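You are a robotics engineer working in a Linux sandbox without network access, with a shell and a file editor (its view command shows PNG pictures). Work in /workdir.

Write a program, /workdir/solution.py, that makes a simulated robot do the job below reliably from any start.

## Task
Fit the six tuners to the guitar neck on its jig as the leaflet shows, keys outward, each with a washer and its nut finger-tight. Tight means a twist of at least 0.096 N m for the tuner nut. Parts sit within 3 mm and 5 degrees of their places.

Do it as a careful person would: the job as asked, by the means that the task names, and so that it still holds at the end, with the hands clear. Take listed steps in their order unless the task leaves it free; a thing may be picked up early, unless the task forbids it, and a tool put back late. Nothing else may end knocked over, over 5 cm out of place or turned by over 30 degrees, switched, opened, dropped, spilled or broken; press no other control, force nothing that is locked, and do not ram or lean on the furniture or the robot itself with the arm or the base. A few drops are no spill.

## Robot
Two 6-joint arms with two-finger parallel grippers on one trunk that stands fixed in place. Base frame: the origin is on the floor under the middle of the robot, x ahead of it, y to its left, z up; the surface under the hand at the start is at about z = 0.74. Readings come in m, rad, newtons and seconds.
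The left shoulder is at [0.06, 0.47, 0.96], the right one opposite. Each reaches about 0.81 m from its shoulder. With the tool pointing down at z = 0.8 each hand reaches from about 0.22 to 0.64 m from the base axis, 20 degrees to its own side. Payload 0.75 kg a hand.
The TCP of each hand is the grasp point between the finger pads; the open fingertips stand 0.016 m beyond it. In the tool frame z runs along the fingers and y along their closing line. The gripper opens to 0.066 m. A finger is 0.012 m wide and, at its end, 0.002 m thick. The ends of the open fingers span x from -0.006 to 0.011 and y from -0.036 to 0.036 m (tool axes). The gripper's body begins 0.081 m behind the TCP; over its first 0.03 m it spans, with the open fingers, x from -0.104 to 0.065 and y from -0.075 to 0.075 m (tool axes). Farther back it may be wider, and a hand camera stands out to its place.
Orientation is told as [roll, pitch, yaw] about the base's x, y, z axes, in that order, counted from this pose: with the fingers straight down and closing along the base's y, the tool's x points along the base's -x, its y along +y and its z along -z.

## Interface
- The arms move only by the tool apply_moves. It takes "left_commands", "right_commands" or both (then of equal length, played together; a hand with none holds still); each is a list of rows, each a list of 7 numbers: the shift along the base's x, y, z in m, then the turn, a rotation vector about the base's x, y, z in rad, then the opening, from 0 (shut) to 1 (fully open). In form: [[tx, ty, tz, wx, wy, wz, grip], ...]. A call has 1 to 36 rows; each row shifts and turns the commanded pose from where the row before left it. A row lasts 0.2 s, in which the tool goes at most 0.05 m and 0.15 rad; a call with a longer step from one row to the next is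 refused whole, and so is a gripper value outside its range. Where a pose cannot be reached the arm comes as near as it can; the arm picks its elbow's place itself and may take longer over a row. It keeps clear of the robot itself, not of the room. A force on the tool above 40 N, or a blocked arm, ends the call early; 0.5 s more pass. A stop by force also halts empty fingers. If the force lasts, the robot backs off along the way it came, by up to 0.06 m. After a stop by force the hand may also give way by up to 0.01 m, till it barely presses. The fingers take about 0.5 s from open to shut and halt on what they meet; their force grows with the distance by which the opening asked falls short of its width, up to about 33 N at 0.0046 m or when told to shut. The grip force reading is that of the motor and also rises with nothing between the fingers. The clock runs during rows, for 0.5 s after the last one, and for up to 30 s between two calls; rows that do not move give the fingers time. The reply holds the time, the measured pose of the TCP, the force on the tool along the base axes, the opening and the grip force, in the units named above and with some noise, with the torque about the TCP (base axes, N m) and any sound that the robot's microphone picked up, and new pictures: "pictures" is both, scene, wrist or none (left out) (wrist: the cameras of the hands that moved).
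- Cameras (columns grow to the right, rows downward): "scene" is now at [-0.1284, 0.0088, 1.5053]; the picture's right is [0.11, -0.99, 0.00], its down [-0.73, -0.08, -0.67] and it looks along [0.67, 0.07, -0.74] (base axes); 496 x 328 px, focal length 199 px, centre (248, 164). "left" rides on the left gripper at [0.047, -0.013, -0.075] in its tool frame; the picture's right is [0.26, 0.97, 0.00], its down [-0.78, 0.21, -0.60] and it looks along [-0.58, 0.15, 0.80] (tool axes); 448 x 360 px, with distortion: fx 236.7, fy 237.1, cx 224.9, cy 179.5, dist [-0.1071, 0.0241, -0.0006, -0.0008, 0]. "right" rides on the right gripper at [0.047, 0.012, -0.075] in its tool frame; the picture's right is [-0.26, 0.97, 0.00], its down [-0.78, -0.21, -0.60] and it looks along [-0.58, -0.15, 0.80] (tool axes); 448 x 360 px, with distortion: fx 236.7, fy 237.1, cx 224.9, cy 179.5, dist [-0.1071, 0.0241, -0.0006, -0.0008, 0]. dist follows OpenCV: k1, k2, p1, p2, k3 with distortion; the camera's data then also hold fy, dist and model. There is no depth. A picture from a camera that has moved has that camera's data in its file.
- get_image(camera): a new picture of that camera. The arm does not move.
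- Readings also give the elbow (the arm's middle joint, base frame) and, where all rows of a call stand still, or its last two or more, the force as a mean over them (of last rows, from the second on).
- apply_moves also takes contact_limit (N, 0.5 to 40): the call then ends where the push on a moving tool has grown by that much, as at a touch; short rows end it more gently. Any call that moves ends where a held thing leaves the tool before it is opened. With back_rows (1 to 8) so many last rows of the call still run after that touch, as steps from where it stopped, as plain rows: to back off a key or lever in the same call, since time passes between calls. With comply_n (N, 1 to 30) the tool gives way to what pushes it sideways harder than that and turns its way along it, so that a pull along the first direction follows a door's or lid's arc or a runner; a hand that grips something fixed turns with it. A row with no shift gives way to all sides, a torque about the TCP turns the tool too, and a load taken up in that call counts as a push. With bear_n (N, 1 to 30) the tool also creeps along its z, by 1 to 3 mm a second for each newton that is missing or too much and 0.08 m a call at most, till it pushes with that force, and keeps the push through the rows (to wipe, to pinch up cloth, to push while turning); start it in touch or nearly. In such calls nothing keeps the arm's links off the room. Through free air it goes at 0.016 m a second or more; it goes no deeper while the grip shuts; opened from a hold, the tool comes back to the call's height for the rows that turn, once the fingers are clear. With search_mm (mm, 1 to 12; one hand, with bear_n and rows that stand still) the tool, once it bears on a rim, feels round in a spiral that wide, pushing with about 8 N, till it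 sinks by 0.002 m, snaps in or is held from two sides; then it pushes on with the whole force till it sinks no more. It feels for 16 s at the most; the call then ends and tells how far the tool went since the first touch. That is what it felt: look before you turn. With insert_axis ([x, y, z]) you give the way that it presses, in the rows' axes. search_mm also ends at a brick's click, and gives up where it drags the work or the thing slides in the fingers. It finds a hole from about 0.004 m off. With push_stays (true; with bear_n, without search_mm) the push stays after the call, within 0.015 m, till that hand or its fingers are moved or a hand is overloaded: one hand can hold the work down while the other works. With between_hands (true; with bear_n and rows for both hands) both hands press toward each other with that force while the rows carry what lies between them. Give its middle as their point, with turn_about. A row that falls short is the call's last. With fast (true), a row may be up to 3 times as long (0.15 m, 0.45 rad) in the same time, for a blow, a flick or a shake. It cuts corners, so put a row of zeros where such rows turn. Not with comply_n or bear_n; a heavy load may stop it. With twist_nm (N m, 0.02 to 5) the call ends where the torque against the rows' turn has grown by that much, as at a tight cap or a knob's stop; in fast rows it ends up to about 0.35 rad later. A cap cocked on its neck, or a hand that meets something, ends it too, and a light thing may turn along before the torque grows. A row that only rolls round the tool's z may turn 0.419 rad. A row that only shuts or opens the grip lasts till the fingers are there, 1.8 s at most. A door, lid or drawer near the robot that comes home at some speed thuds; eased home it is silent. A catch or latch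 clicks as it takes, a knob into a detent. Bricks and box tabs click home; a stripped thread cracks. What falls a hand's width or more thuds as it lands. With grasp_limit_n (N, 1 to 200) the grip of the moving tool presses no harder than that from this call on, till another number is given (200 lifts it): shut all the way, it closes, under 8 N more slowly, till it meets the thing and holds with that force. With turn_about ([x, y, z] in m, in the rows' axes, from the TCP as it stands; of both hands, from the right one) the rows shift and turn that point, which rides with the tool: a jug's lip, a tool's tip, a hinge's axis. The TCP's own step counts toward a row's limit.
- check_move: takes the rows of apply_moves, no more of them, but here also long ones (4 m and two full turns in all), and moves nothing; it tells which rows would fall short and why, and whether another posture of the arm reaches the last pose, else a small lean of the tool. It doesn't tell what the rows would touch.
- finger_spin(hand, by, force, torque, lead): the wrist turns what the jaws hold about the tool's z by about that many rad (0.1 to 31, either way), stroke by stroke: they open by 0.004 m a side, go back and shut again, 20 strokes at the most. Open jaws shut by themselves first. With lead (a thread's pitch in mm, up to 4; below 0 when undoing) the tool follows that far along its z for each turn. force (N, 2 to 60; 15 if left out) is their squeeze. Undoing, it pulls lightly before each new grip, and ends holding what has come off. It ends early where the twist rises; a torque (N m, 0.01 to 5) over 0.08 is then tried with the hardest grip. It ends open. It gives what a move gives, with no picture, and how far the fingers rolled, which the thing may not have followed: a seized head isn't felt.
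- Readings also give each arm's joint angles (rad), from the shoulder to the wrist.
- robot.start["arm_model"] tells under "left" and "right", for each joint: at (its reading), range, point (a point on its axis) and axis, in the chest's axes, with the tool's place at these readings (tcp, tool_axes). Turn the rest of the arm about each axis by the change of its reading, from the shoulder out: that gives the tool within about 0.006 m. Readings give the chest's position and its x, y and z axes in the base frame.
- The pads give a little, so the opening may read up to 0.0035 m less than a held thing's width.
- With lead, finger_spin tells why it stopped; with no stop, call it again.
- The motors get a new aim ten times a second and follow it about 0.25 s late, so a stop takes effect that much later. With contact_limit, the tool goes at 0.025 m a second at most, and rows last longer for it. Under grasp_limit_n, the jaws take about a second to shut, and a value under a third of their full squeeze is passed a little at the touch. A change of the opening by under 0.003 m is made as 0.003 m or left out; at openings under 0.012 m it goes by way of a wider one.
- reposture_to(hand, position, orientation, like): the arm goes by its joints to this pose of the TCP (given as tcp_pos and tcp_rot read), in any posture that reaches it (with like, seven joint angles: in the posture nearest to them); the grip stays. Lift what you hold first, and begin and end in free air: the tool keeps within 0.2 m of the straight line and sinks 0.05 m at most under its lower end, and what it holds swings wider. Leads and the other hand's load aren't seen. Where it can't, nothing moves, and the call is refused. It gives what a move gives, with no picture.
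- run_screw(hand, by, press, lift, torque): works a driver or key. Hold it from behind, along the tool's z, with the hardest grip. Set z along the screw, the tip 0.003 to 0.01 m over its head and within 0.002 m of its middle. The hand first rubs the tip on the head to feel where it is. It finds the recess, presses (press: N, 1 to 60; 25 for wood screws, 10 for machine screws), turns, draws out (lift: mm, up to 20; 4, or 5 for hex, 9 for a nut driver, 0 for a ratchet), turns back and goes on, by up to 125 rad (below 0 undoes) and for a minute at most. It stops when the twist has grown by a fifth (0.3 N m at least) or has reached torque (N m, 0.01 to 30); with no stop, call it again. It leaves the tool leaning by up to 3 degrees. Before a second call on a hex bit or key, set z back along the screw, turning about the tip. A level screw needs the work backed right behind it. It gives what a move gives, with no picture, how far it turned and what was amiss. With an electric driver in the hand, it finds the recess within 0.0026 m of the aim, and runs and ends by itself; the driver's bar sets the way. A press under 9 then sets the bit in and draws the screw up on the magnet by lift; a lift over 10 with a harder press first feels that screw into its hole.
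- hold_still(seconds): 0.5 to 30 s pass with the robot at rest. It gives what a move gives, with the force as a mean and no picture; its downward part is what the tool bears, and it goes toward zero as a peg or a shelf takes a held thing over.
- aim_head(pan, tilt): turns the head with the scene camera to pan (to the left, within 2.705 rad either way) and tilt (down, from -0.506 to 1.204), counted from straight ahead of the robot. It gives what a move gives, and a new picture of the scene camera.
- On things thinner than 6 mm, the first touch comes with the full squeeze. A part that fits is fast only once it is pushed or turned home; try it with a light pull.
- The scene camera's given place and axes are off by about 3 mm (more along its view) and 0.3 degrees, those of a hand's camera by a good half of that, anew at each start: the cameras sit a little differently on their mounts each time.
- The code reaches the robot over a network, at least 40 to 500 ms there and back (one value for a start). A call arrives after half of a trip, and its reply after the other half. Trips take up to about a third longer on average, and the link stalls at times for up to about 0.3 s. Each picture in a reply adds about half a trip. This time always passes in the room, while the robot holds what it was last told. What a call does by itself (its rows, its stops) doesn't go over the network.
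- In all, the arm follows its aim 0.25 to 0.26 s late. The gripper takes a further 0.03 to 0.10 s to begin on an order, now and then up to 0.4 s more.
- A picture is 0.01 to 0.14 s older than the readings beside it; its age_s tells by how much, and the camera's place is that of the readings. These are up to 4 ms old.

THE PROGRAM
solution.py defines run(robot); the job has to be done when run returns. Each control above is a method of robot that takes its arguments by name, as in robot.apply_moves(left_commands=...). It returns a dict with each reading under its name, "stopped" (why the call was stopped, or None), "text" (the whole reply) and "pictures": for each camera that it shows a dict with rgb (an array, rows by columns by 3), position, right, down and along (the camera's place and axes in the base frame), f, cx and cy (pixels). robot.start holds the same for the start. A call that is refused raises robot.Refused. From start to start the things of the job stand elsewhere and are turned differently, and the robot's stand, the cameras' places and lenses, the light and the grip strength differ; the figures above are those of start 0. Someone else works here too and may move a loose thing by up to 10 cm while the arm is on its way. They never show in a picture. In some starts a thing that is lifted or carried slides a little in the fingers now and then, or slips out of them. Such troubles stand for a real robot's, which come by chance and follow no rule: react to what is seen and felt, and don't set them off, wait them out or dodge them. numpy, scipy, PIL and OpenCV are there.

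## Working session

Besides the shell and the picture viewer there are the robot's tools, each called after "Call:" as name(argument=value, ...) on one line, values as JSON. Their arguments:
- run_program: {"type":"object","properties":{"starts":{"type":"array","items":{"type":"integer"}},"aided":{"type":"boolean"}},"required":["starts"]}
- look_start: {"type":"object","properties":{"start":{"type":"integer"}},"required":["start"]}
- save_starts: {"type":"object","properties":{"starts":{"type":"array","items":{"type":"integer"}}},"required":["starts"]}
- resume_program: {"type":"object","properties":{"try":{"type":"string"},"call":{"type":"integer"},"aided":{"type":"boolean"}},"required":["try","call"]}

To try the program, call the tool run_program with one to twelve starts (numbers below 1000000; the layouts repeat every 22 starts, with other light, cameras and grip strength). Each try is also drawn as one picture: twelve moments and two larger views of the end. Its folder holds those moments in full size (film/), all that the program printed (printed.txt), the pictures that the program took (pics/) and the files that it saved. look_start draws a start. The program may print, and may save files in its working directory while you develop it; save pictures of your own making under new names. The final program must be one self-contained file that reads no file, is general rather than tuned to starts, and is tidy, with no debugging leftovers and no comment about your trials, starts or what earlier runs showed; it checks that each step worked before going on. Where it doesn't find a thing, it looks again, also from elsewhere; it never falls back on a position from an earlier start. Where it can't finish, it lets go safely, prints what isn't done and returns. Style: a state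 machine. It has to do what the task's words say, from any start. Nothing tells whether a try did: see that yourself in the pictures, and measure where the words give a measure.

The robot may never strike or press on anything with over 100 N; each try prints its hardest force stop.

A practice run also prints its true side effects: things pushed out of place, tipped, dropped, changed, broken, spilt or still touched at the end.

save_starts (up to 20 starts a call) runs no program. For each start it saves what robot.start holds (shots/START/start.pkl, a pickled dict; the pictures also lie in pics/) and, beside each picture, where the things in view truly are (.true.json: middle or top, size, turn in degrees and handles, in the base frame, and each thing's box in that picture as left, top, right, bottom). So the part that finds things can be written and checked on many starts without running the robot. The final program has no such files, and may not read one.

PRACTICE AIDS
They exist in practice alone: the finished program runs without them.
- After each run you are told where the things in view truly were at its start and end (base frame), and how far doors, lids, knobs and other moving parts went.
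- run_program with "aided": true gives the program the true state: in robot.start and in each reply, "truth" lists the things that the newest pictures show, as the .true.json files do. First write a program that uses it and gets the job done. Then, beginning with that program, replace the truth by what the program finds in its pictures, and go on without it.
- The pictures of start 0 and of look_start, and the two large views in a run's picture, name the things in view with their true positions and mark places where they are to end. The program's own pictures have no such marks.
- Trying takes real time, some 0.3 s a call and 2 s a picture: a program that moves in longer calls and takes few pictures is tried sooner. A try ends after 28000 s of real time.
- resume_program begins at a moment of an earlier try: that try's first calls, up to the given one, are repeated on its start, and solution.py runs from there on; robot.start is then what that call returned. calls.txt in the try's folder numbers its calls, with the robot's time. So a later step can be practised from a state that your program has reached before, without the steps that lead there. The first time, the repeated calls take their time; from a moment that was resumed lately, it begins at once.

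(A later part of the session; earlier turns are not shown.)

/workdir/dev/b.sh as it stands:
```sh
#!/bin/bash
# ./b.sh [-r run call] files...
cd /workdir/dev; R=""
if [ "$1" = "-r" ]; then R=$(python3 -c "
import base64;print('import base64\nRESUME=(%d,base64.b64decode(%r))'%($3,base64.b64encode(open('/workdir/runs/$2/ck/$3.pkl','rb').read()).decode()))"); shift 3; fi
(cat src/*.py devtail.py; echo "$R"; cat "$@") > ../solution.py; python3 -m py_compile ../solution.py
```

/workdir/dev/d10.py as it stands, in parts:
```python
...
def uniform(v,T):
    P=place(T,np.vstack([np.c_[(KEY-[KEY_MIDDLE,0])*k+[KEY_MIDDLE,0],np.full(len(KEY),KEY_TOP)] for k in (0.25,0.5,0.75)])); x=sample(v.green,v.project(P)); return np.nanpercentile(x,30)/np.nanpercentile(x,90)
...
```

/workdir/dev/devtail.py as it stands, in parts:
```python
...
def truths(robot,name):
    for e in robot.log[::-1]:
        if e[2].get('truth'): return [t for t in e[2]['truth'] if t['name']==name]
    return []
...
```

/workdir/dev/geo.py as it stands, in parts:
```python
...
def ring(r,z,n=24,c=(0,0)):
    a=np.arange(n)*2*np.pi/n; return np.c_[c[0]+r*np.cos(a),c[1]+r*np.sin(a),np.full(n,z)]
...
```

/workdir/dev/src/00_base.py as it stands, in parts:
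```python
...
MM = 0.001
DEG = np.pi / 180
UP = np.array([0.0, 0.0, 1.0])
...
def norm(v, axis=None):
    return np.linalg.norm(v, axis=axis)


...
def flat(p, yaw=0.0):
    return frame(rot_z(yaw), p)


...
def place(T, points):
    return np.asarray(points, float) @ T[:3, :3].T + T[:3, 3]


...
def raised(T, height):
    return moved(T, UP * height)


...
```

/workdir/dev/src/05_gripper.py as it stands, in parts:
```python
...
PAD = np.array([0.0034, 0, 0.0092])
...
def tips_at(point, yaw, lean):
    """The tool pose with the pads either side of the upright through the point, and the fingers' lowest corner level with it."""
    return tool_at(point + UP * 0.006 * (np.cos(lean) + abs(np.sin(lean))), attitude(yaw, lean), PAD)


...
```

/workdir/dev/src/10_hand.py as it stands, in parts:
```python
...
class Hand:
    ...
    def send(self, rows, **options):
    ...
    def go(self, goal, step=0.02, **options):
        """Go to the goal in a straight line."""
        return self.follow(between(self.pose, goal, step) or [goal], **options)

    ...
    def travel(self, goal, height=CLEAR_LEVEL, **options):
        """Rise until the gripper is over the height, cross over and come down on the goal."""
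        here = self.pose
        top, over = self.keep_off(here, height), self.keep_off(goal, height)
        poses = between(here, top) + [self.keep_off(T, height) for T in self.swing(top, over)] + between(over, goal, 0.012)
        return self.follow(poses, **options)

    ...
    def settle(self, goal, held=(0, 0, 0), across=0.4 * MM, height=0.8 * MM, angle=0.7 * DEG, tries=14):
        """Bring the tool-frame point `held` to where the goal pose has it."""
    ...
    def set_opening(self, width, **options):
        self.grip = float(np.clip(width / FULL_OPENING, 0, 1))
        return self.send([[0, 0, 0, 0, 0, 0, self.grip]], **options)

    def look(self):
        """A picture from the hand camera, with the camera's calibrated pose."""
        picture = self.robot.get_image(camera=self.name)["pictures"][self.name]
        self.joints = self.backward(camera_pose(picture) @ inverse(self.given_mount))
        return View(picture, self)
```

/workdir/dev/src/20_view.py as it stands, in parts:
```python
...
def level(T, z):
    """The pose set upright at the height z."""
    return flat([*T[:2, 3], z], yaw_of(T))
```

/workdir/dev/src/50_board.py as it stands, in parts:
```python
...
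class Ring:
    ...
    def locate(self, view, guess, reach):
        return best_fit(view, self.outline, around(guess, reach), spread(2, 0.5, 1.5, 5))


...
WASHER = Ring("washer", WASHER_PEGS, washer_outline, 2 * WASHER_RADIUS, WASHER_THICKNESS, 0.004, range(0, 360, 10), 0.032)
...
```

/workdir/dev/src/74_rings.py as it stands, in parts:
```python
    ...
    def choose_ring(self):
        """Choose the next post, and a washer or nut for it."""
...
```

```bash
cd /workdir/dev; cat src/74_rings.py src/76_nuts.py devtail.py main.py w8.py w9.py pre2.py mv.py lg.py
```

```text
    # ------------------------------------------------------------ washers and nuts from the board to the posts

    def choose_ring(self):
        """Choose the next post, and a washer or nut for it."""
        room = self.room
        self.kind = kind = WASHER if len(room.washers) < 6 else NUT
        done = room.washers if kind is WASHER else room.tight
        self.seat = max(set(range(6)) - set(done), key=lambda k: norm(room.seat(k)[:3, 3] - self.right.shoulder))
        view = self.sight_board()
        fits = [kind.locate(view, room.board @ flat(peg), 1.6 * MM) for peg in kind.pegs]
        trace(kind.name, "seat", self.seat, [(fit.count, round(fit.share, 2)) for fit in fits])
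        rings = [level(fit.pose, BOARD_TOP + kind.pegs[0, 2]) for fit in fits if fit.share > 0.6]
        if not rings:
            raise Trouble(f"no {kind.name} is left on the board")
        self.ring = max(rings, key=lambda T: norm(T[:3, 3] - self.right.shoulder))
        return self.plan_ring

    def plan_ring(self):
        """Choose a hand and a lean that suit both places; the ring may turn about its axis on the way."""
        kind = self.kind
        foot = self.room.seat(self.seat)[:3, 3]
        picks = self.efforts(self.ring, kind.grips, kind.opening) + np.where(kind.leans < 0, 3, 1.5) * (kind.leans / 45) ** 2
        yaws = np.arange(0, 360, 10) * DEG
        plans = []
        for lean in RING_LEANS:
            grips = np.array([tips_at(np.zeros(3), yaw, lean * DEG) for yaw in yaws])
            drops = self.efforts(flat(foot + UP * (HEAD_FACE + 0.002)), grips, kind.opening - 0.004)
            for hand, pick, drop in zip(self.hands, np.where(kind.leans == lean, picks, np.inf), drops):
                plans.append((pick.min() + drop.min(), hand, pick.argmin(), yaws[drop.argmin()], lean * DEG))
        cost, self.hand, grip, self.yaw, self.lean = min(plans, key=lambda plan: plan[0])
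        if not np.isfinite(cost):
            raise Trouble(f"no hand can bring a {kind.name} to its post")
        self.grip = kind.grips[grip]
        trace("plan", self.hand.name, self.ring[:2, 3] * 1e3, "lean", self.lean / DEG, "yaws", round(heading(self.ring @ self.grip) / DEG), self.yaw / DEG, "cost %.2f" % cost)
        return self.pick_ring

    def pick_ring(self):
        kind, hand = self.kind, self.take(self.hand)
        hand.grip = kind.opening / FULL_OPENING
        hand.travel(raised(self.ring @ self.grip, 0.016))
        fit = kind.locate(hand.look(), self.ring, 3.1 * MM)
        trace("near", fit.count, round(fit.share, 2), (fit.pose[:3, 3] - self.ring[:3, 3]) * 1e3, rotvec(fit.pose[:3, :3] @ self.ring[:3, :3].T) / DEG)
        if fit.share < 0.5:
            return self.choose_ring
        ring = flat(fit.pose[:3, 3], yaw_of(fit.pose if kind is NUT else self.ring))
        hand.go(raised(ring @ self.grip, 0.002), 0.007)
        hand.settle(ring @ self.grip, PAD, across=0.5 * MM, height=0.6 * MM, angle=1.2 * DEG)
        hand.set_opening(0, grasp_limit_n=14)
        trace("opening %.1f" % (hand.opening * 1e3))
        if not kind.width - 0.003 < hand.opening < kind.width + 0.0005:
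            self.let_go(hand, kind.opening)
            return self.choose_ring
        self.held = inverse(hand.pose) @ ring
        self.held[1, 3] = 0
        hand.go(raised(hand.pose, 0.014), 0.004)
        return self.place_ring

    def see_posts(self, view, seat):
        """The foot of a post where this picture has it."""
        fit = Fit(view, posts_outline, self.room.plate, spread(1, 0.4, 0.1, 0.3), (4, 3, 2, 1.5, 1.5))
        trace("  posts", fit.count, round(fit.share, 2), (place(fit.pose, SEATS[seat]) - place(self.room.plate, SEATS[seat])) * 1e3)
        return place(fit.pose, SEATS[seat] - UP * POCKET_DEPTH)

    def place_ring(self):
        """Line the ring up over its post, by pictures that show both, and let it down onto the bush."""
        kind, hand = self.kind, self.hand
        foot = self.room.seat(self.seat)[:3, 3]

        def bottom_at(height):
            return tool_at(foot + UP * (height + kind.thickness), attitude(self.yaw, self.lean), self.held[:3, 3])

        self.carry(bottom_at(POST_TOP + 0.008), CLEAR_LEVEL)
        hand.settle(bottom_at(POST_TOP + 0.006), self.held[:3, 3], across=3 * MM, height=2.5 * MM, angle=1.5 * DEG)
        for height, across in ((POST_TOP + 0.002, 0.6), (BUSH_TOP + 0.003, 0.3)):
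            view = hand.look()
            guess = hand.pose @ self.held
            fit = kind.locate(view, guess, 1.6 * MM)
            if fit.share < 0.5:
                fit = best_fit(view, kind.outline, [T for z in (-2, 0, 2) for T in around(raised(guess, z * MM), 4.6 * MM)], spread(2, 2, 10, 5))
            trace("in hand", fit.count, round(fit.share, 2), place(inverse(hand.pose), fit.pose[:3, 3]) * 1e3 - self.held[:3, 3] * 1e3, rotvec(fit.pose[:3, :3] @ guess[:3, :3].T) / DEG)
            if fit.share > 0.5:
                self.held = inverse(hand.pose) @ fit.pose
            view.hide(place(hand.pose @ self.held, kind.body), 1)
            foot = self.see_posts(view, self.seat)
            ok = hand.settle(bottom_at(height), self.held[:3, 3], across * MM, 1.2 * MM, np.pi, 25)
            trace("  settled", ok, hand.error(bottom_at(height), self.held[:3, 3]) * 1e3)
            self.check_grip()
        height = self.lower(bottom_at(kind.release - kind.thickness), 0.5 * MM, 7, 1.2 * MM)
        trace("  down to %.1f" % (height * 1e3), hand.error(bottom_at(kind.release - kind.thickness), self.held[:3, 3]) * 1e3, "op %.1f" % (hand.opening * 1e3))
        self.check_grip()
        self.let_go(hand, kind.opening - 0.004, 0.025)
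        self.phase = self.yaw
        return self.check_washer if kind is WASHER else self.plan_strokes

    def check_washer(self):
        room, hand = self.room, self.hand
        hand.set_opening(0.045)
        view = hand.look()
        foot = self.see_posts(view, self.seat)
        view.hide(np.vstack([cylinder(BUSH_RADIUS, WASHER_TOP, BUSH_TOP), cylinder(POST_RADIUS, BUSH_TOP, POST_TOP)]) + foot, 1)
        fit = Fit(view, washer_outline, flat(foot + UP * WASHER_TOP), spread(0.5, 0.4, 0.5, 0.1), (3, 2, 1.5, 1.5))
        trace("washer", fit.count, round(fit.share, 2), (fit.pose[:3, 3] - foot) * 1e3, [(t['centre'], t['tilt']) for t in truths(self.robot, 'fibre washer') if norm(t['centre'][:2] - foot[:2]) < 0.02])
        if fit.share > 0.6 and norm(fit.pose[:3, 3] - foot - UP * WASHER_TOP) < 1.5 * MM:
            room.washers.append(self.seat)
            return self.next_step
        raise Trouble("a washer is not down on the headstock")

    # ------------------------------------------------------------ turning a nut down

    def plan_strokes(self):
        """Choose the hand and lean that give long strokes well within the arm's range."""
        seat = self.room.seat(self.seat)
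        shape, obstacles = Shape(STROKE_OPENING), self.room.obstacles(apart_from=seat)
        yaws = np.arange(0, 360, 5) * DEG
        plans = []
        for lean in np.array([0, -8, -15, -22, -28, -34, -39, -43, -47]) * DEG:
            poses = np.array([tips_at(place(seat, UP * LOWEST_TIPS), yaw, lean) for yaw in yaws])
            free = np.array([shape.clearance(T, obstacles) > 0.002 for T in poses])
            for hand in self.hands:
                margins = np.where(free, np.minimum(hand.margin(poses), hand.margin(raised(poses, 0.025))), -1)
                for flats in range(1, 6):
                    worst = np.min([np.roll(margins, -k) for k in range(12 * flats + 3)], axis=0)
                    if worst.max() > 0.01:
                        cost = 1 / flats + lean ** 2 + 0.05 / (0.03 + worst.max())
                        plans.append((cost, hand, lean, yaws[worst.argmax()], flats * FLAT + 10 * DEG))
        if not plans:
            raise Trouble("no hand can turn a nut")
        cost, self.hand, self.lean, self.yaw, self.span = min(plans, key=lambda plan: plan[0])
        trace("strokes", self.hand.name, "lean", self.lean / DEG, "from", self.yaw / DEG, "span", self.span / DEG, "cost %.2f" % cost)
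        self.foot, self.nut_top, self.twist = seat[:3, 3], LOOSE_NUT_TOP, SNUG_TWIST
        hand = self.take(self.hand)
        hand.grip = 0.045 / FULL_OPENING
        hand.travel(self.stroke_pose(self.stroke_start(), 0.016))
        return self.check_nut

    def stroke_start(self):
        """The first yaw of the range at which the pads meet two flats."""
        return self.yaw + self.span - (self.yaw + self.span - self.phase) % FLAT

    def stroke_pose(self, yaw, lift=0.0):
        return tips_at(self.foot + UP * (max(self.nut_top - 0.0062, LOWEST_TIPS) + lift), yaw, self.lean)

    def arc(self, start, end, lifts, step=7.6 * DEG):
        count = int(abs(end - start) / step) + 1
        return [self.stroke_pose(start + (end - start) * k, np.interp(k, np.linspace(0, 1, len(lifts)), lifts))
                for k in np.arange(1, count + 1) / count]

    def check_nut(self):
        """See how far down its thread the nut is, and where its flats are."""
        room, hand = self.room, self.hand
        view = hand.look()
        self.foot = self.see_posts(view, self.seat)
        view.hide(cylinder(POST_RADIUS, LOOSE_NUT_TOP, POST_TOP) + self.foot, 1)
        nut = flat(self.foot, self.phase + FLAT / 2)
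        guesses = [raised(nut, top) for top in steps(TIGHT_NUT_TOP, LOOSE_NUT_TOP, 1.3 * MM)]
        if self.nut_top == LOOSE_NUT_TOP:
            guesses += around(guesses[-1], 1.6 * MM)
        fit = best_fit(view, nut_outline, [T @ flat((0, 0, 0), yaw * DEG) for T in guesses for yaw in (0, -20, 20)], spread(0.4, 1, 1.5, 8))
        trace("nut", fit.count, round(fit.share, 2), (fit.pose[:3, 3] - self.foot) * 1e3, rotvec(fit.pose[:3, :3] @ nut[:3, :3].T) / DEG, "expected %.1f" % (self.nut_top * 1e3), [(t['centre'], t['tilt']) for t in truths(self.robot, 'tuner nut') if norm(t['centre'][:2] - self.foot[:2]) < 0.02])
        if fit.share < 0.45:
            raise Trouble("a nut is not on its post")
        self.nut_top, self.phase = fit.pose[2, 3] - self.foot[2], yaw_of(fit.pose) - FLAT / 2
        if self.twist is None and self.nut_top < TIGHT_NUT_TOP + 1.2 * MM:
            room.tight.append(self.seat)
            return self.next_step
        self.twist = SNUG_TWIST
        hand.grip = STROKE_OPENING / FULL_OPENING
        hand.follow(self.arc(self.hand_yaw(), self.stroke_start(), [0.016, 0.006]))
        return self.grip_nut

    def hand_yaw(self):
        middle = self.yaw + self.span / 2
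        return middle + wrap(heading(self.hand.pose) - middle)

    def grip_nut(self):
        """Shut gently on two flats, so that a fingertip that is too low does the washer no harm."""
        hand, goal = self.hand, self.stroke_pose(self.stroke_start())
        n = self.robot.n
        ok = hand.settle(goal, PAD, across=1.3 * MM, height=0.7 * MM if self.nut_top < 0.0375 else 1.5 * MM, angle=4 * DEG)
        self.anchor = hand.pose
        hand.set_opening(0, grasp_limit_n=8)
        trace("top %.2f" % (self.nut_top * 1e3), "yaw %.0f" % (self.hand_yaw() / DEG), ok, self.robot.n - n, hand.error(goal, PAD) * 1e3, "op %.1f" % (hand.opening * 1e3))
        if abs(hand.opening - NUT_WIDTH) < 0.001:
            return self.turn_nut
        return self.leave_nut

    def turn_nut(self):
        """One clockwise stroke. The first rise of the twist is followed by a slow, harder stroke that must end the same way."""
        hand, start, snug = self.hand, self.stroke_start(), self.twist == TIGHT_TWIST
        end = max(self.yaw, start - 28 * DEG) if snug else self.yaw
        press = -np.interp(self.nut_top, [0.036, 0.039], [0, 0.002])
        path = self.arc(start, end, [press, press, press, 0], (2.5 if snug else 7.6) * DEG)
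        stopped = hand.follow(path, since=self.anchor, twist_nm=self.twist, grasp_limit_n=STROKE_GRIP)["stopped"]
        self.phase = self.hand_yaw()
        self.nut_top -= (start - self.phase) / (2 * np.pi) * THREAD_PITCH
        trace("     turned %.0f" % ((start - self.phase) / DEG), hand.error(path[-1], PAD) * 1e3, "op %.1f" % (hand.opening * 1e3), hand.reply[hand.name + "_moment"], [(t['centre'][2], t['yaw']) for t in truths(self.robot, 'tuner nut') if norm(t['centre'][:2] - self.foot[:2]) < 0.02])
        resisted = stopped or hand.opening > NUT_WIDTH
        if snug and resisted:
            self.twist = None
            return self.leave_nut
        if self.nut_top < TIGHT_NUT_TOP - 1.5 * THREAD_PITCH:
            return self.leave_nut
        if resisted or (snug and start - end > 25 * DEG):
            self.twist = TIGHT_TWIST if resisted else SNUG_TWIST
        hand.set_opening(STROKE_OPENING)
        hand.follow(self.arc(self.phase, self.stroke_start(), [0.003, 0.003, 0.001]), since=None if stopped else path[-1])
        return self.grip_nut

    def leave_nut(self):
        hand = self.hand
        hand.set_opening(STROKE_OPENING)
        hand.go(self.stroke_pose(self.hand_yaw(), 0.016), 0.008)
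        hand.set_opening(0.045)
        return self.check_nut



# ---- development only
import pickle, time, sys, os, traceback
np.set_printoptions(suppress=True, linewidth=200, precision=2, legacy='1.25')
class Logged:
    def __init__(s, robot, base=0):
        s.r = robot; s.start = robot.start; s.Refused = robot.Refused; s.log = [('start', {}, robot.start)]; s.last=robot.start; s.base=base
    @property
    def n(s): return s.base+len(s.log)-1
    def __getattr__(s, n):
        if n.startswith('__'): raise AttributeError(n)
        def f(**k):
            o = getattr(s.r, n)(**k); s.log.append((n, k, o))
            if 'time' in o: s.last=o
            if o.get('stopped'): print('   [%d] %s stopped: %s' % (s.n, n, o['stopped'][:130]))
            extra=[l[:170] for l in o.get('text','').split('\n') if any(w in l for w in ('sound','heard','click','thud','crack','left the','out of reach'))]
            if extra: print('   [%d]' % s.n, extra)
            return o
        return f
    def save(s, n='log.pkl'): pickle.dump(s.log, open(n, 'wb'))
VIEWS=[]
trace=print
_look=Hand.look
def look(self):
    v=_look(self); v.n=len(self.robot.log)-1
    VIEWS.append(dict(n=v.n,hand=self.name,pose=v.pose,tool=v.tool,joints=v.joints,opening=v.opening,tag=TAG[0])); return v
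Hand.look=look
TAG=[None]
class _P(pickle.Pickler):
    def persistent_id(s,o):
        if isinstance(o,Logged): return 'robot'
class _U(pickle.Unpickler):
    def persistent_load(s,i): return s.robot
    def find_class(s,m,n):
        return globals()[n] if n in globals() and isinstance(globals()[n],type) and globals()[n].__module__==Job.__module__ else super().find_class(m,n)
def plain(o):
    if isinstance(o,Logged): return ('@robot',)
    if isinstance(o,Hand): return ('@hand',o.name)
    if isinstance(o,Ring): return ('@ring',o.name)
    if type(o) in (list,tuple): return type(o)(plain(x) for x in o)
    if type(o) is dict: return {k:plain(x) for k,x in o.items()}
    if type(o).__module__==Job.__module__: return ('@obj',type(o).__name__,plain(vars(o)))
    return o
def unplain(o,job):
    if type(o) is tuple and o and isinstance(o[0],str):
        if o[0]=='@robot': return job.robot
        if o[0]=='@ring': return WASHER if o[1]=='washer' else NUT
        if o[0]=='@hand': return job.H[o[1]]
        if o[0]=='@obj': x=globals()[o[1]].__new__(globals()[o[1]]); vars(x).update(unplain(o[2],job)); return x
    if type(o) in (list,tuple): return type(o)(unplain(x,job) for x in o)
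    if type(o) is dict: return {k:unplain(x,job) for k,x in o.items()}
    return o
def checkpoint(job,name):
    os.makedirs('ck',exist_ok=True)
    hands={h.name:plain({k:v for k,v in vars(h).items() if k!='reply'}) for h in job.hands}
    pickle.dump((name,hands,plain({k:v for k,v in vars(job).items() if k!='H'})),open('ck/%d.pkl'%job.robot.n,'wb'))
def restore(robot,blob):
    name,hands,state=pickle.loads(blob); job=Job.__new__(Job); job.robot=robot; job.H={h:Hand.__new__(Hand) for h in hands}
    for h in hands: vars(job.H[h]).update(unplain(hands[h],job))
    vars(job).update(unplain(state,job)); return job,name
RESUME=None
STOP_AT=None
def truths(robot,name):
    for e in robot.log[::-1]:
        if e[2].get('truth'): return [t for t in e[2]['truth'] if t['name']==name]
    return []
def dev(f):
    def run(robot):
        robot=Logged(robot,RESUME[0] if RESUME else 0)
        out=sys.stdout; sys.stdout=open('out.txt','w',buffering=1)
        try:
            if RESUME: job,name=restore(robot,RESUME[1])
            else: job,name=Job(robot),'find_things'
            f(job,name)
        except Exception:
            traceback.print_exc(file=sys.stdout)
        finally: robot.save(); pickle.dump(VIEWS,open('views.pkl','wb'))
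    return run
def drive(job,name,until=None):
    state=getattr(job,name)
    while state and state.__name__!=until:
        TAG[0]=state.__name__; checkpoint(job,state.__name__); print('== %s [%d]'%(state.__name__,job.robot.n)); state=state()
    if state: checkpoint(job,state.__name__); print('== %s [%d] (held)'%(state.__name__,job.robot.n))
@dev
def run(job,name):
    drive(job,name)
@dev
def run(job,name):
    room,hand,robot=job.room,job.right,job.robot
    for h,t in ((job.left,[0,0,0]),(job.right,[0.36,-0.71,0])):
        h.tip=np.array(t)*MM; h.mount=flat(-h.tip)@h.mount
    job.choose_ring(); ring=job.ring; rng=np.random.default_rng(0)
    def tw(): return [(t['centre'][2],t['tilt']) for t in truths(robot,'fibre washer') if norm(t['centre'][:2]-ring[:2,3])<0.012]
    for lean,yaw in ((0,33),(12,-57),(24,-57),(-22,33),(-42,60)):
      for depth in (4,5.5):
        G=lambda r: tips_at(r[:3,3]-UP*depth*MM,yaw*DEG,lean*DEG)
        hand.grip=0.03/0.066; hand.travel(raised(G(ring),0.016)) if depth==4 else hand.go(raised(G(ring),0.016))
        fit=WASHER.locate(hand.look(),ring,3.1*MM); ring=level(fit.pose,ring[2,3]); hand.go(raised(G(ring),0.002),0.007); out=[]
        for limit in (6,14,6,14,6,14):
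            goal=G(ring)@flat([rng.uniform(-1,1)*MM,rng.uniform(-1,1)*MM,0])
            hand.settle(goal,PAD,across=0.5*MM,height=0.6*MM,angle=1.5*DEG)
            hand.set_opening(0,grasp_limit_n=limit); a=tw(); o=hand.opening
            if limit==6: hand.set_opening(0,grasp_limit_n=13); hand.note(robot.hold_still(seconds=0.5))
            out.append('%d:%s/%s %.1f e%s'%(limit,a[0][1] if a else '?',tw()[0][1] if tw() else '?',o*1e3,(place(inverse(hand.pose),place(G(ring),PAD))-PAD).round(4)*1e3))
            if limit==14 and len(out)==2: TAG[0]='closed'; hand.look(); TAG[0]=None
            hand.set_opening(0.03)
        print(lean,depth,'margin %.2f'%hand.margin(G(ring)),*out,sep=' | ')
@dev
def run(job,name):
    room,hand,robot=job.room,job.right,job.robot
    for h in job.hands: h.tip=np.zeros(3)
    rng=np.random.default_rng(0); rec=[]
    for p,lean,yaw in (([0.45,-0.24,0.83],0,33),([0.62,-0.2,0.83],-35,25)):
        T=tips_at(np.array(p),yaw*DEG,lean*DEG); hand.grip=0.45; hand.travel(T); print('margin',hand.margin(T))
        res={0:[],0.6:[],1.0:[]}
        for k in range(36):
            if k%3==0: hand.go(raised(T,0.016)); hand.go(raised(T,0.002),0.007)
            goal=moved(T,rng.uniform(-1.5,1.5,3)*MM); n=robot.n
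            ok=hand.settle(goal,PAD,across=0.5*MM,height=0.6*MM,angle=1.5*DEG)
            gain=(0,0.6,1.0)[(k+k//3)%3]
            q,J=hand.joints,hand.jacobian(hand.joints); to_point=J[:3]+np.cross(J[3:].T,hand.pose[:3,:3]@PAD).T
            ahead=to_point@hand.slack; step=np.round(-gain*ahead,4); p0=place(hand.pose,PAD); F=hand.reply['right_ft_force']; s0=hand.slack.copy()
            hand.send([[*step,0,0,0,hand.grip]]+[[0,0,0,0,0,0,hand.grip]]*6)
            hand.slack=hand.slack+np.linalg.inv(J)[:,:3]@step-(hand.joints-q)
            d=place(hand.pose,PAD)-p0; res[gain].append(d*1e3); rec.append((lean,gain,q,s0,F,hand.joints-q,ahead,d,robot.n))
        for g,r in res.items(): print(lean,g,'rms',np.sqrt(np.mean(np.square(r),0)),'max',np.abs(r).max(0))
    pickle.dump(rec,open('rec.pkl','wb'))
import glob,pickle,sys
exec(''.join(open(_f).read() for _f in sorted(glob.glob('/workdir/dev/src/*.py'))))
trace=print
from plot import plot,grid
np.set_printoptions(suppress=True,linewidth=200,precision=2)
def load(run): return pickle.load(open(f'/workdir/runs/{run}/log.pkl','rb'))
class _H: pass
def views(run,tag=None,hand=None):
    L=load(run); out=[]
    for d in pickle.load(open(f'/workdir/runs/{run}/views.pkl','rb')):
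        if (tag and d['tag']!=tag) or (hand and d['hand']!=hand): continue
        h=_H(); h.joints=d['joints']; h.opening=d['opening']; h.pose=d['tool']; h.mount=inverse(d['tool'])@d['pose']
        v=View(L[d['n']][2]['pictures'][d['hand']],h); v.n=d['n']; v.tag=d['tag']; v.hand=d['hand']; v.truth=L[d['n']][2].get('truth'); v.run=run; out.append(v)
    return out
def sv(name,im): cv2.imwrite('/workdir/v/'+name,np.clip(im,0,255).astype(np.uint8)[...,::-1])
def draw(v,sets,sc=2,crop=None,gamma=1.0,label=None):
    im=cv2.resize((255*(v.rgb/255)**gamma).astype(np.uint8),None,fx=sc,fy=sc,interpolation=cv2.INTER_CUBIC)
    for P,c in zip(sets,[(0,255,0),(0,255,255),(255,0,255),(255,255,0),(60,120,255)]*9):
        if len(P):
            for q in v.project(P): cv2.circle(im,tuple(np.clip(np.round((q+.5)*sc-.5),-9999,9999).astype(int)),1,c,-1)
    if crop is not None:
        c,r=crop; u=np.round((v.project(np.array(c))+.5)*sc).astype(int); r=int(r*sc); im=cv2.copyMakeBorder(im,2*r,2*r,2*r,2*r,0); u=np.clip(u,-r,[448*sc+r,360*sc+r]).astype(int); im=im[u[1]+r:u[1]+3*r,u[0]+r:u[0]+3*r]
    im=np.ascontiguousarray(im[::-1,::-1]); cv2.putText(im,str(label if label is not None else getattr(v,'n','')),(3,14),0,0.5,(255,255,0)); return im
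from pre2 import *
import sys
V=views(sys.argv[1]); tags=sys.argv[2].split(',') if len(sys.argv)>2 and sys.argv[2] else None
V=[v for v in V if not tags or v.tag in tags]
if len(sys.argv)>3: V=V[eval('slice(%s)'%sys.argv[3])]
ims=[draw(v,[],2,(place(v.tool,[0,0,0.018]),48),0.8,label='%d %s'%(v.n,v.tag)) for v in V[:40]]
sv('t.png',grid(ims,8))
from pre2 import *
import sys
run,a,b=sys.argv[1],int(sys.argv[2]),int(sys.argv[3]); hand=sys.argv[4] if len(sys.argv)>4 else 'right'; name=sys.argv[5] if len(sys.argv)>5 else None
L=load(run); base=len(open(f'/workdir/runs/{run}/calls.txt').read().strip().split('\n'))-(len(L)-1)
for i in range(a,b+1):
    if not 0<=i-base<len(L): continue
    n,k,o=L[i-base]
    if 'time' not in o or hand+'_tcp_pos' not in o: print(i,n); continue
    rows=k.get(hand+'_commands'); p=np.array(o[hand+'_tcp_pos'])
    print(i,n[:5],len(rows) if rows else '',np.sum(rows,0)[:3]*1e3 if rows else '', 'g%.2f'%rows[-1][6] if rows else '','p',p*1e3,'op %.1f'%(o[hand+'_opening']*1e3),o[hand+'_grasp_force'],o[hand+'_ft_force'],[(t['centre'],t['tilt']) for t in o.get('truth',[]) if name and name in t['name'] and norm(t['centre']-p)<0.04])
```

```bash
cd /workdir/dev; python3 lg.py 034_start7 472 525 right washer 2>&1 | cut -c1-220
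```

```text
472 apply 36 [-23.5  34.8 -70.8] g0.45 p [ 454.6 -238.1  803.4] op 30.7 0.0 [2.3, 0.8, 3.3] []
473 apply 1 [  0.2   0.  -10.3] g0.45 p [ 455.4 -237.8  793.1] op 30.7 0.0 [2.0, 0.3, 3.0] [([0.455, -0.242, 0.761], 0)]
474 get_image
475 apply 3 [  5.1  -6.9 -16. ] g0.45 p [ 457.6 -242.3  775.8] op 30.7 0.1 [1.4, 1.8, 3.7] [([0.421, -0.238, 0.761], 0), ([0.455, -0.242, 0.761], 0)]
476 apply 1 [1.7 8.2 2.6] g0.45 p [ 456.2 -241.5  774.5] op 30.7 0.1 [-9.1, -5.6, 2.0] [([0.421, -0.238, 0.761], 0), ([0.455, -0.242, 0.761], 0)]
477 apply 1 [ 1.5 -0.2  0.2] g0.45 p [ 457.1 -240.7  774.5] op 30.7 0.0 [-9.2, -5.5, 1.8] [([0.421, -0.238, 0.761], 0), ([0.455, -0.242, 0.761], 0)]
478 apply 1 [0. 0. 0.] g0.00 p [ 458.6 -239.6  774. ] op 17.0 6.0 [-1.6, -1.7, 2.5] [([0.421, -0.238, 0.761], 0), ([0.456, -0.241, 0.762], 10)]
479 apply 1 [0. 0. 0.] g0.00 p [ 457.9 -239.9  774.2] op 16.7 13.6 [-7.4, -4.9, 2.7] [([0.421, -0.238, 0.761], 0), ([0.455, -0.241, 0.762], 10)]
480 hold_    p [ 458.1 -239.7  774.2] op 16.7 13.5 [-6.8, -4.6, 1.5] [([0.421, -0.238, 0.761], 0), ([0.455, -0.241, 0.762], 10)]
481 apply 1 [0. 0. 0.] g0.45 p [ 458.  -239.7  774.2] op 29.8 0.0 [-7.3, -4.9, 2.6] [([0.421, -0.238, 0.761], 0), ([0.455, -0.241, 0.761], 0)]
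482 apply 1 [ 2.7 -3.9  1. ] g0.45 p [ 458.6 -240.   775.1] op 29.8 0.1 [-9.9, -4.2, 2.3] [([0.455, -0.241, 0.761], 0)]
483 apply 1 [0. 0. 0.] g0.00 p [ 459.5 -240.5  775.2] op 16.4 13.1 [-6.9, -2.6, 1.1] [([0.456, -0.243, 0.763], 16)]
484 get_image
485 apply 1 [0. 0. 0.] g0.45 p [ 459.2 -240.8  775.2] op 30.4 0.0 [-6.7, -3.2, 1.6] [([0.422, -0.238, 0.761], 0), ([0.456, -0.243, 0.761], 0)]
486 apply 1 [-6.6  4.5  5.4] g0.45 p [ 457.1 -239.3  775. ] op 30.4 0.0 [7.8, 3.6, -3.3] [([0.422, -0.238, 0.761], 0), ([0.456, -0.243, 0.761], 0)]
487 apply 1 [ 0.8 -2.4 -1.6] g0.45 p [ 456.1 -239.7  774. ] op 30.4 0.0 [8.2, 4.5, -1.8] [([0.422, -0.238, 0.761], 0), ([0.456, -0.243, 0.761], 0)]
488 apply 1 [0. 0. 0.] g0.00 p [ 455.3 -240.2  772.5] op 17.4 6.1 [5.9, 3.5, -1.0] [([0.422, -0.238, 0.761], 0), ([0.455, -0.24, 0.761], 0)]
489 apply 1 [0. 0. 0.] g0.00 p [ 455.2 -240.3  772.6] op 17.0 13.6 [6.1, 3.6, 0.1] [([0.422, -0.238, 0.761], 0), ([0.455, -0.24, 0.761], 0)]
490 hold_    p [ 455.2 -240.3  772.7] op 17.0 13.5 [5.8, 4.1, -0.5] [([0.422, -0.238, 0.761], 0), ([0.455, -0.24, 0.761], 0)]
491 apply 1 [0. 0. 0.] g0.45 p [ 455.1 -241.3  772.5] op 30.1 0.0 [2.4, 0.6, -3.2] [([0.422, -0.238, 0.761], 0), ([0.455, -0.24, 0.761], 0)]
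492 apply 1 [ 2.4  4.7 -0.9] g0.45 p [ 457.1 -239.8  775.7] op 30.1 0.0 [-6.8, -3.9, 0.4] [([0.422, -0.238, 0.761], 0), ([0.455, -0.24, 0.761], 0)]
493 apply 1 [-2.7 -2.2 -0.5] g0.45 p [ 458.4 -238.7  775.5] op 30.1 0.2 [5.3, 4.1, -0.4] [([0.422, -0.238, 0.761], 0), ([0.455, -0.24, 0.761], 0)]
494 apply 1 [ 1.5 -4.3  0.8] g0.45 p [ 457.1 -239.6  774.5] op 30.1 0.2 [7.1, 5.1, -3.7] [([0.422, -0.238, 0.761], 0), ([0.455, -0.24, 0.761], 0)]
495 apply 1 [0. 0. 0.] g0.00 p [ 455.9 -241.1  772.9] op 17.0 13.1 [7.8, 5.3, -1.0] [([0.422, -0.238, 0.761], 0), ([0.455, -0.241, 0.761], 0)]
496 apply 1 [0. 0. 0.] g0.45 p [ 455.5 -241.7  773. ] op 30.1 0.0 [4.6, 3.5, -4.0] [([0.422, -0.238, 0.761], 0), ([0.455, -0.241, 0.761], 0)]
497 apply 1 [ 0.7  7.5 -2. ] g0.45 p [ 455.9 -238.6  774.6] op 30.1 0.0 [-6.7, -5.3, 1.0] [([0.422, -0.238, 0.761], 0), ([0.455, -0.241, 0.761], 0)]
498 apply 1 [ 2.9 -4.8 -0.2] g0.45 p [ 457.7 -238.1  775.9] op 30.1 0.1 [-8.6, -4.0, 2.1] [([0.422, -0.238, 0.761], 0), ([0.455, -0.241, 0.761], 0)]
499 apply 1 [-2.9 -2.2  0.8] g0.45 p [ 458.3 -238.7  776. ] op 30.1 0.2 [4.7, 3.1, -1.2] [([0.422, -0.238, 0.761], 0), ([0.455, -0.241, 0.761], 0)]
500 apply 1 [-2.7  2.7 -0.4] g0.45 p [ 457.4 -239.6  774.5] op 30.1 0.0 [7.2, 3.2, -1.0] [([0.422, -0.238, 0.761], 0), ([0.455, -0.241, 0.761], 0)]
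501 apply 1 [-1.1  1.1  1.6] g0.45 p [ 454.9 -239.6  773. ] op 30.1 0.1 [8.9, 3.9, -3.6] [([0.422, -0.238, 0.761], 0), ([0.455, -0.241, 0.761], 0)]
502 apply 1 [ 6.2 -2.7 -2.1] g0.45 p [ 455.9 -240.   773.8] op 30.1 0.0 [-8.0, -3.6, 0.0] [([0.422, -0.238, 0.761], 0), ([0.455, -0.241, 0.761], 0)]
503 apply 1 [-0.7  2.6  0.4] g0.45 p [ 457.2 -239.2  775.1] op 30.1 0.0 [-6.7, -4.9, 1.0] [([0.422, -0.238, 0.761], 0), ([0.455, -0.241, 0.761], 0)]
504 apply 1 [0. 0. 0.] g0.00 p [ 458.5 -238.9  776.7] op 17.4 5.1 [-4.8, -3.4, 2.3] [([0.422, -0.238, 0.761], 0), ([0.455, -0.241, 0.761], 0)]
505 apply 1 [0. 0. 0.] g0.00 p [ 459.3 -238.5  776.7] op 17.0 13.3 [-2.1, -1.5, 1.9] [([0.456, -0.24, 0.761], 0)]
506 hold_    p [ 459.3 -238.4  776.7] op 17.0 14.0 [-1.1, -1.1, 1.7] [([0.456, -0.24, 0.761], 0)]
507 apply 1 [0. 0. 0.] g0.45 p [ 459.  -238.6  776.7] op 29.8 0.0 [-5.3, -3.5, 1.2] [([0.456, -0.24, 0.761], 0)]
508 apply 1 [-1.9 -5.7  1.2] g0.45 p [ 457.6 -239.4  775.2] op 29.8 0.2 [6.5, 5.4, -2.2] [([0.422, -0.238, 0.761], 0), ([0.456, -0.24, 0.761], 0)]
509 apply 1 [ 0.1 -1.4  0.1] g0.45 p [ 457.3 -241.1  775. ] op 29.8 0.0 [6.9, 5.2, -3.0] [([0.422, -0.238, 0.761], 0), ([0.456, -0.24, 0.761], 0)]
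510 apply 1 [0. 0. 0.] g0.00 p [ 457.4 -242.6  773.8] op 17.0 13.8 [8.9, 6.0, 0.2] [([0.422, -0.238, 0.761], 0), ([0.456, -0.243, 0.761], 1)]
511 apply 1 [0. 0. 0.] g0.45 p [ 457.5 -243.3  773.6] op 30.1 0.1 [3.7, 2.4, -3.1] [([0.422, -0.238, 0.761], 0), ([0.456, -0.243, 0.761], 0)]
512 apply 1 [-3.6  7.7 17.5] g0.45 p [ 455.5 -238.9  787.4] op 30.1 0.0 [10.4, 5.2, -4.0] [([0.456, -0.243, 0.761], 0)]
513 get_image
514 apply 2 [  9.1  -6.7 -19.3] g0.45 p [ 460.  -243.2  776.5] op 30.1 0.1 [-8.6, -4.1, 3.2] [([0.456, -0.243, 0.761], 0)]
515 apply 1 [-7.6  2.8 -2.3] g0.45 p [ 459.9 -242.   774.3] op 30.1 0.0 [4.9, 2.3, 1.1] [([0.456, -0.243, 0.761], 0)]
516 apply 1 [ 1.5 -4.3  0.6] g0.45 p [ 459.  -242.1  773.8] op 30.1 0.0 [5.0, 4.5, -1.0] [([0.422, -0.238, 0.761], 0), ([0.456, -0.243, 0.761], 0)]
517 apply 1 [ 0.  -0.9  0.1] g0.45 p [ 457.6 -243.   773.1] op 30.1 0.1 [6.3, 2.4, -1.6] [([0.422, -0.238, 0.761], 0), ([0.456, -0.243, 0.761], 0)]
518 apply 1 [ 3.   1.3 -2.7] g0.45 p [ 457.8 -243.4  773. ] op 30.1 0.1 [-7.8, -3.3, 2.7] [([0.422, -0.238, 0.761], 0), ([0.456, -0.243, 0.761], 0)]
519 apply 1 [-1.1  2.8  0. ] g0.45 p [ 457.9 -243.4  772.9] op 30.1 0.1 [-8.2, -5.0, 2.5] [([0.422, -0.238, 0.761], 0), ([0.456, -0.243, 0.761], 0)]
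520 apply 1 [-0.2  1.   0. ] g0.45 p [ 458.3 -243.1  772.6] op 30.1 0.0 [-9.6, -5.5, 2.9] [([0.422, -0.238, 0.761], 0), ([0.456, -0.243, 0.761], 0)]
521 apply 1 [0. 0. 0.] g0.00 p [ 459.5 -241.8  772.1] op 17.7 5.9 [-7.6, -4.7, 2.9] [([0.422, -0.238, 0.761], 0), ([0.456, -0.243, 0.761], 0)]
522 apply 1 [0. 0. 0.] g0.00 p [ 459.5 -241.   772.2] op 17.0 13.4 [-6.7, -3.4, 2.6] [([0.422, -0.238, 0.761], 0), ([0.456, -0.242, 0.761], 0)]
523 hold_    p [ 459.5 -241.   772.2] op 17.0 13.3 [-6.0, -3.0, 2.4] [([0.422, -0.238, 0.761], 0), ([0.456, -0.242, 0.761], 0)]
524 apply 1 [0. 0. 0.] g0.45 p [ 459.6 -240.9  772.2] op 30.1 0.0 [-5.6, -2.7, 2.3] [([0.422, -0.238, 0.761], 0), ([0.456, -0.242, 0.761], 0)]
525 apply 1 [ 2.9 -3.9  6.2] g0.45 p [ 457.7 -243.6  772.2] op 30.1 0.1 [-6.3, -3.0, -1.9] [([0.422, -0.238, 0.761], 0), ([0.456, -0.242, 0.761], 0)]
```

```bash
cd /workdir/dev; cat > w10.py <<'EOF'
@dev
def run(job,name):
    room,hand,robot=job.room,job.right,job.robot
    for h,t in ((job.left,[0,0,0]),(job.right,[0.36,-0.71,0])):
        h.tip=np.array(t)*MM; h.mount=flat(-h.tip)@h.mount
    job.choose_ring(); ring=job.ring; rng=np.random.default_rng(0)
    def tw(): return [t['tilt'] for t in truths(robot,'fibre washer') if norm(t['centre'][:2]-ring[:2,3])<0.012]
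    def P(): return place(hand.pose,PAD)*1e3
    def still(n=7): hand.send([[0,0,0,0,0,0,hand.grip]]*n)
    G=lambda r: tips_at(r[:3,3]-UP*4*MM,33*DEG,0)
    hand.grip=0.03/0.066; hand.travel(raised(G(ring),0.016))
    fit=WASHER.locate(hand.look(),ring,3.1*MM); ring=level(fit.pose,ring[2,3])
    for h,modes in ((0.016,'ABC'),(0,'BCE')):
      res={m:[] for m in modes}
      for k in range(24):
        m=modes[k%3]
        hand.set_opening(0.0225 if m=='E' else 0.03)
        hand.go(raised(G(ring),h+0.012)); hand.go(raised(G(ring),h+0.002),0.007)
        goal=raised(G(ring),h)@flat([rng.uniform(-1,1)*MM,rng.uniform(-.5,.5)*MM,0]); n=robot.n
        hand.settle(goal,PAD,across=0.5*MM,height=0.6*MM,angle=1.5*DEG); n=robot.n-n
        p0=P(); F=np.array(hand.reply['right_ft_force']); q0=hand.joints
        if m=='A': hand.set_opening(0.018)
        if m=='B': still()
        if m in 'CE': hand.set_opening(0,grasp_limit_n=14)
        p1=P(); dq=(hand.joints-q0)*1e3; t=tw()
        if m=='B': hand.set_opening(0,grasp_limit_n=14); t=tw()
        else: still()
        p2=P(); res[m].append(np.r_[p1-p0,p2-p1])
        print(h,m,n,'F',F,'d1',p1-p0,'dq',dq,'d2',p2-p1,t,'op %.1f'%(hand.opening*1e3))
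      for m,r in res.items(): print(h,m,'rms',np.sqrt(np.mean(np.square(r),0)))
EOF
./b.sh -r 033_start7 469 w10.py
```

```text
(no output)
```

Call:
resume_program(try="033_start7", call=469, aided=true)

```text
start 7: the program ran to its end; ended at 1136 s after 446 calls; force stops 0; side effects: nk pegs is still touched; nk washer5 is still touched; picture: runs/036_start7/film.png
truly, at the start (base frame, m): guitar neck middle [0.248, 0.327, 0.754], turned -87.0 degrees; tuner middle [0.549, -0.098, 0.762], turned -51.0 degrees; fibre washer middle [0.427, -0.203, 0.761], turned -97.0 degrees; tuner middle [0.401, -0.385, 0.762], turned 83.0 degrees; fibre washer middle [0.461, -0.207, 0.761], turned -97.0 degrees; tuner middle [0.337, -0.317, 0.762], turned -59.0 degrees; fibre washer middle [0.495, -0.211, 0.761], turned -97.0 degrees; tuner middle [0.335, -0.176, 0.762], turned 41.0 degrees; fibre washer middle [0.423, -0.237, 0.761], turned -97.0 degrees; tuner middle [0.64, -0.169, 0.762], turned 9.0 degrees; fibre washer middle [0.457, -0.241, 0.761], turned -97.0 degrees; tuner middle [0.282, -0.406, 0.762], turned -30.0 degrees; tuner nut middle [0.419, -0.271, 0.763], turned -97.0 degrees; tuner nut middle [0.453, -0.275, 0.763], turned -97.0 degrees; tuner nut middle [0.487, -0.278, 0.763], turned -97.0 degrees; tuner nut middle [0.415, -0.304, 0.763], turned -97.0 degrees
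truly, at the end (base frame, m): guitar neck middle [0.395, 0.196, 0.778], turned -90.0 degrees; tuner middle [0.354, -0.034, 0.774], turned -90.0 degrees; fibre washer middle [0.427, -0.203, 0.761], turned -99.0 degrees; tuner middle [0.354, 0.004, 0.774], turned -90.0 degrees; fibre washer middle [0.422, -0.237, 0.761], turned -98.0 degrees; tuner middle [0.354, -0.072, 0.774], turned -90.0 degrees; fibre washer middle [0.452, -0.237, 0.768], turned -146.0 degrees; tuner nut middle [0.417, -0.27, 0.763], turned -98.0 degrees; tuner nut middle [0.451, -0.275, 0.763], turned -98.0 degrees; tuner nut middle [0.484, -0.28, 0.763], turned -99.0 degrees; tuner nut middle [0.446, -0.309, 0.763], turned -98.0 degrees; tuner nut middle [0.479, -0.313, 0.763], turned -98.0 degrees; peg board middle [0.453, -0.258, 0.752], turned -98.0 degrees; tail block middle [0.358, 0.895, 0.76], turned 0.0 degrees; neck block middle [0.458, 0.89, 0.76], turned 0.0 degrees
```

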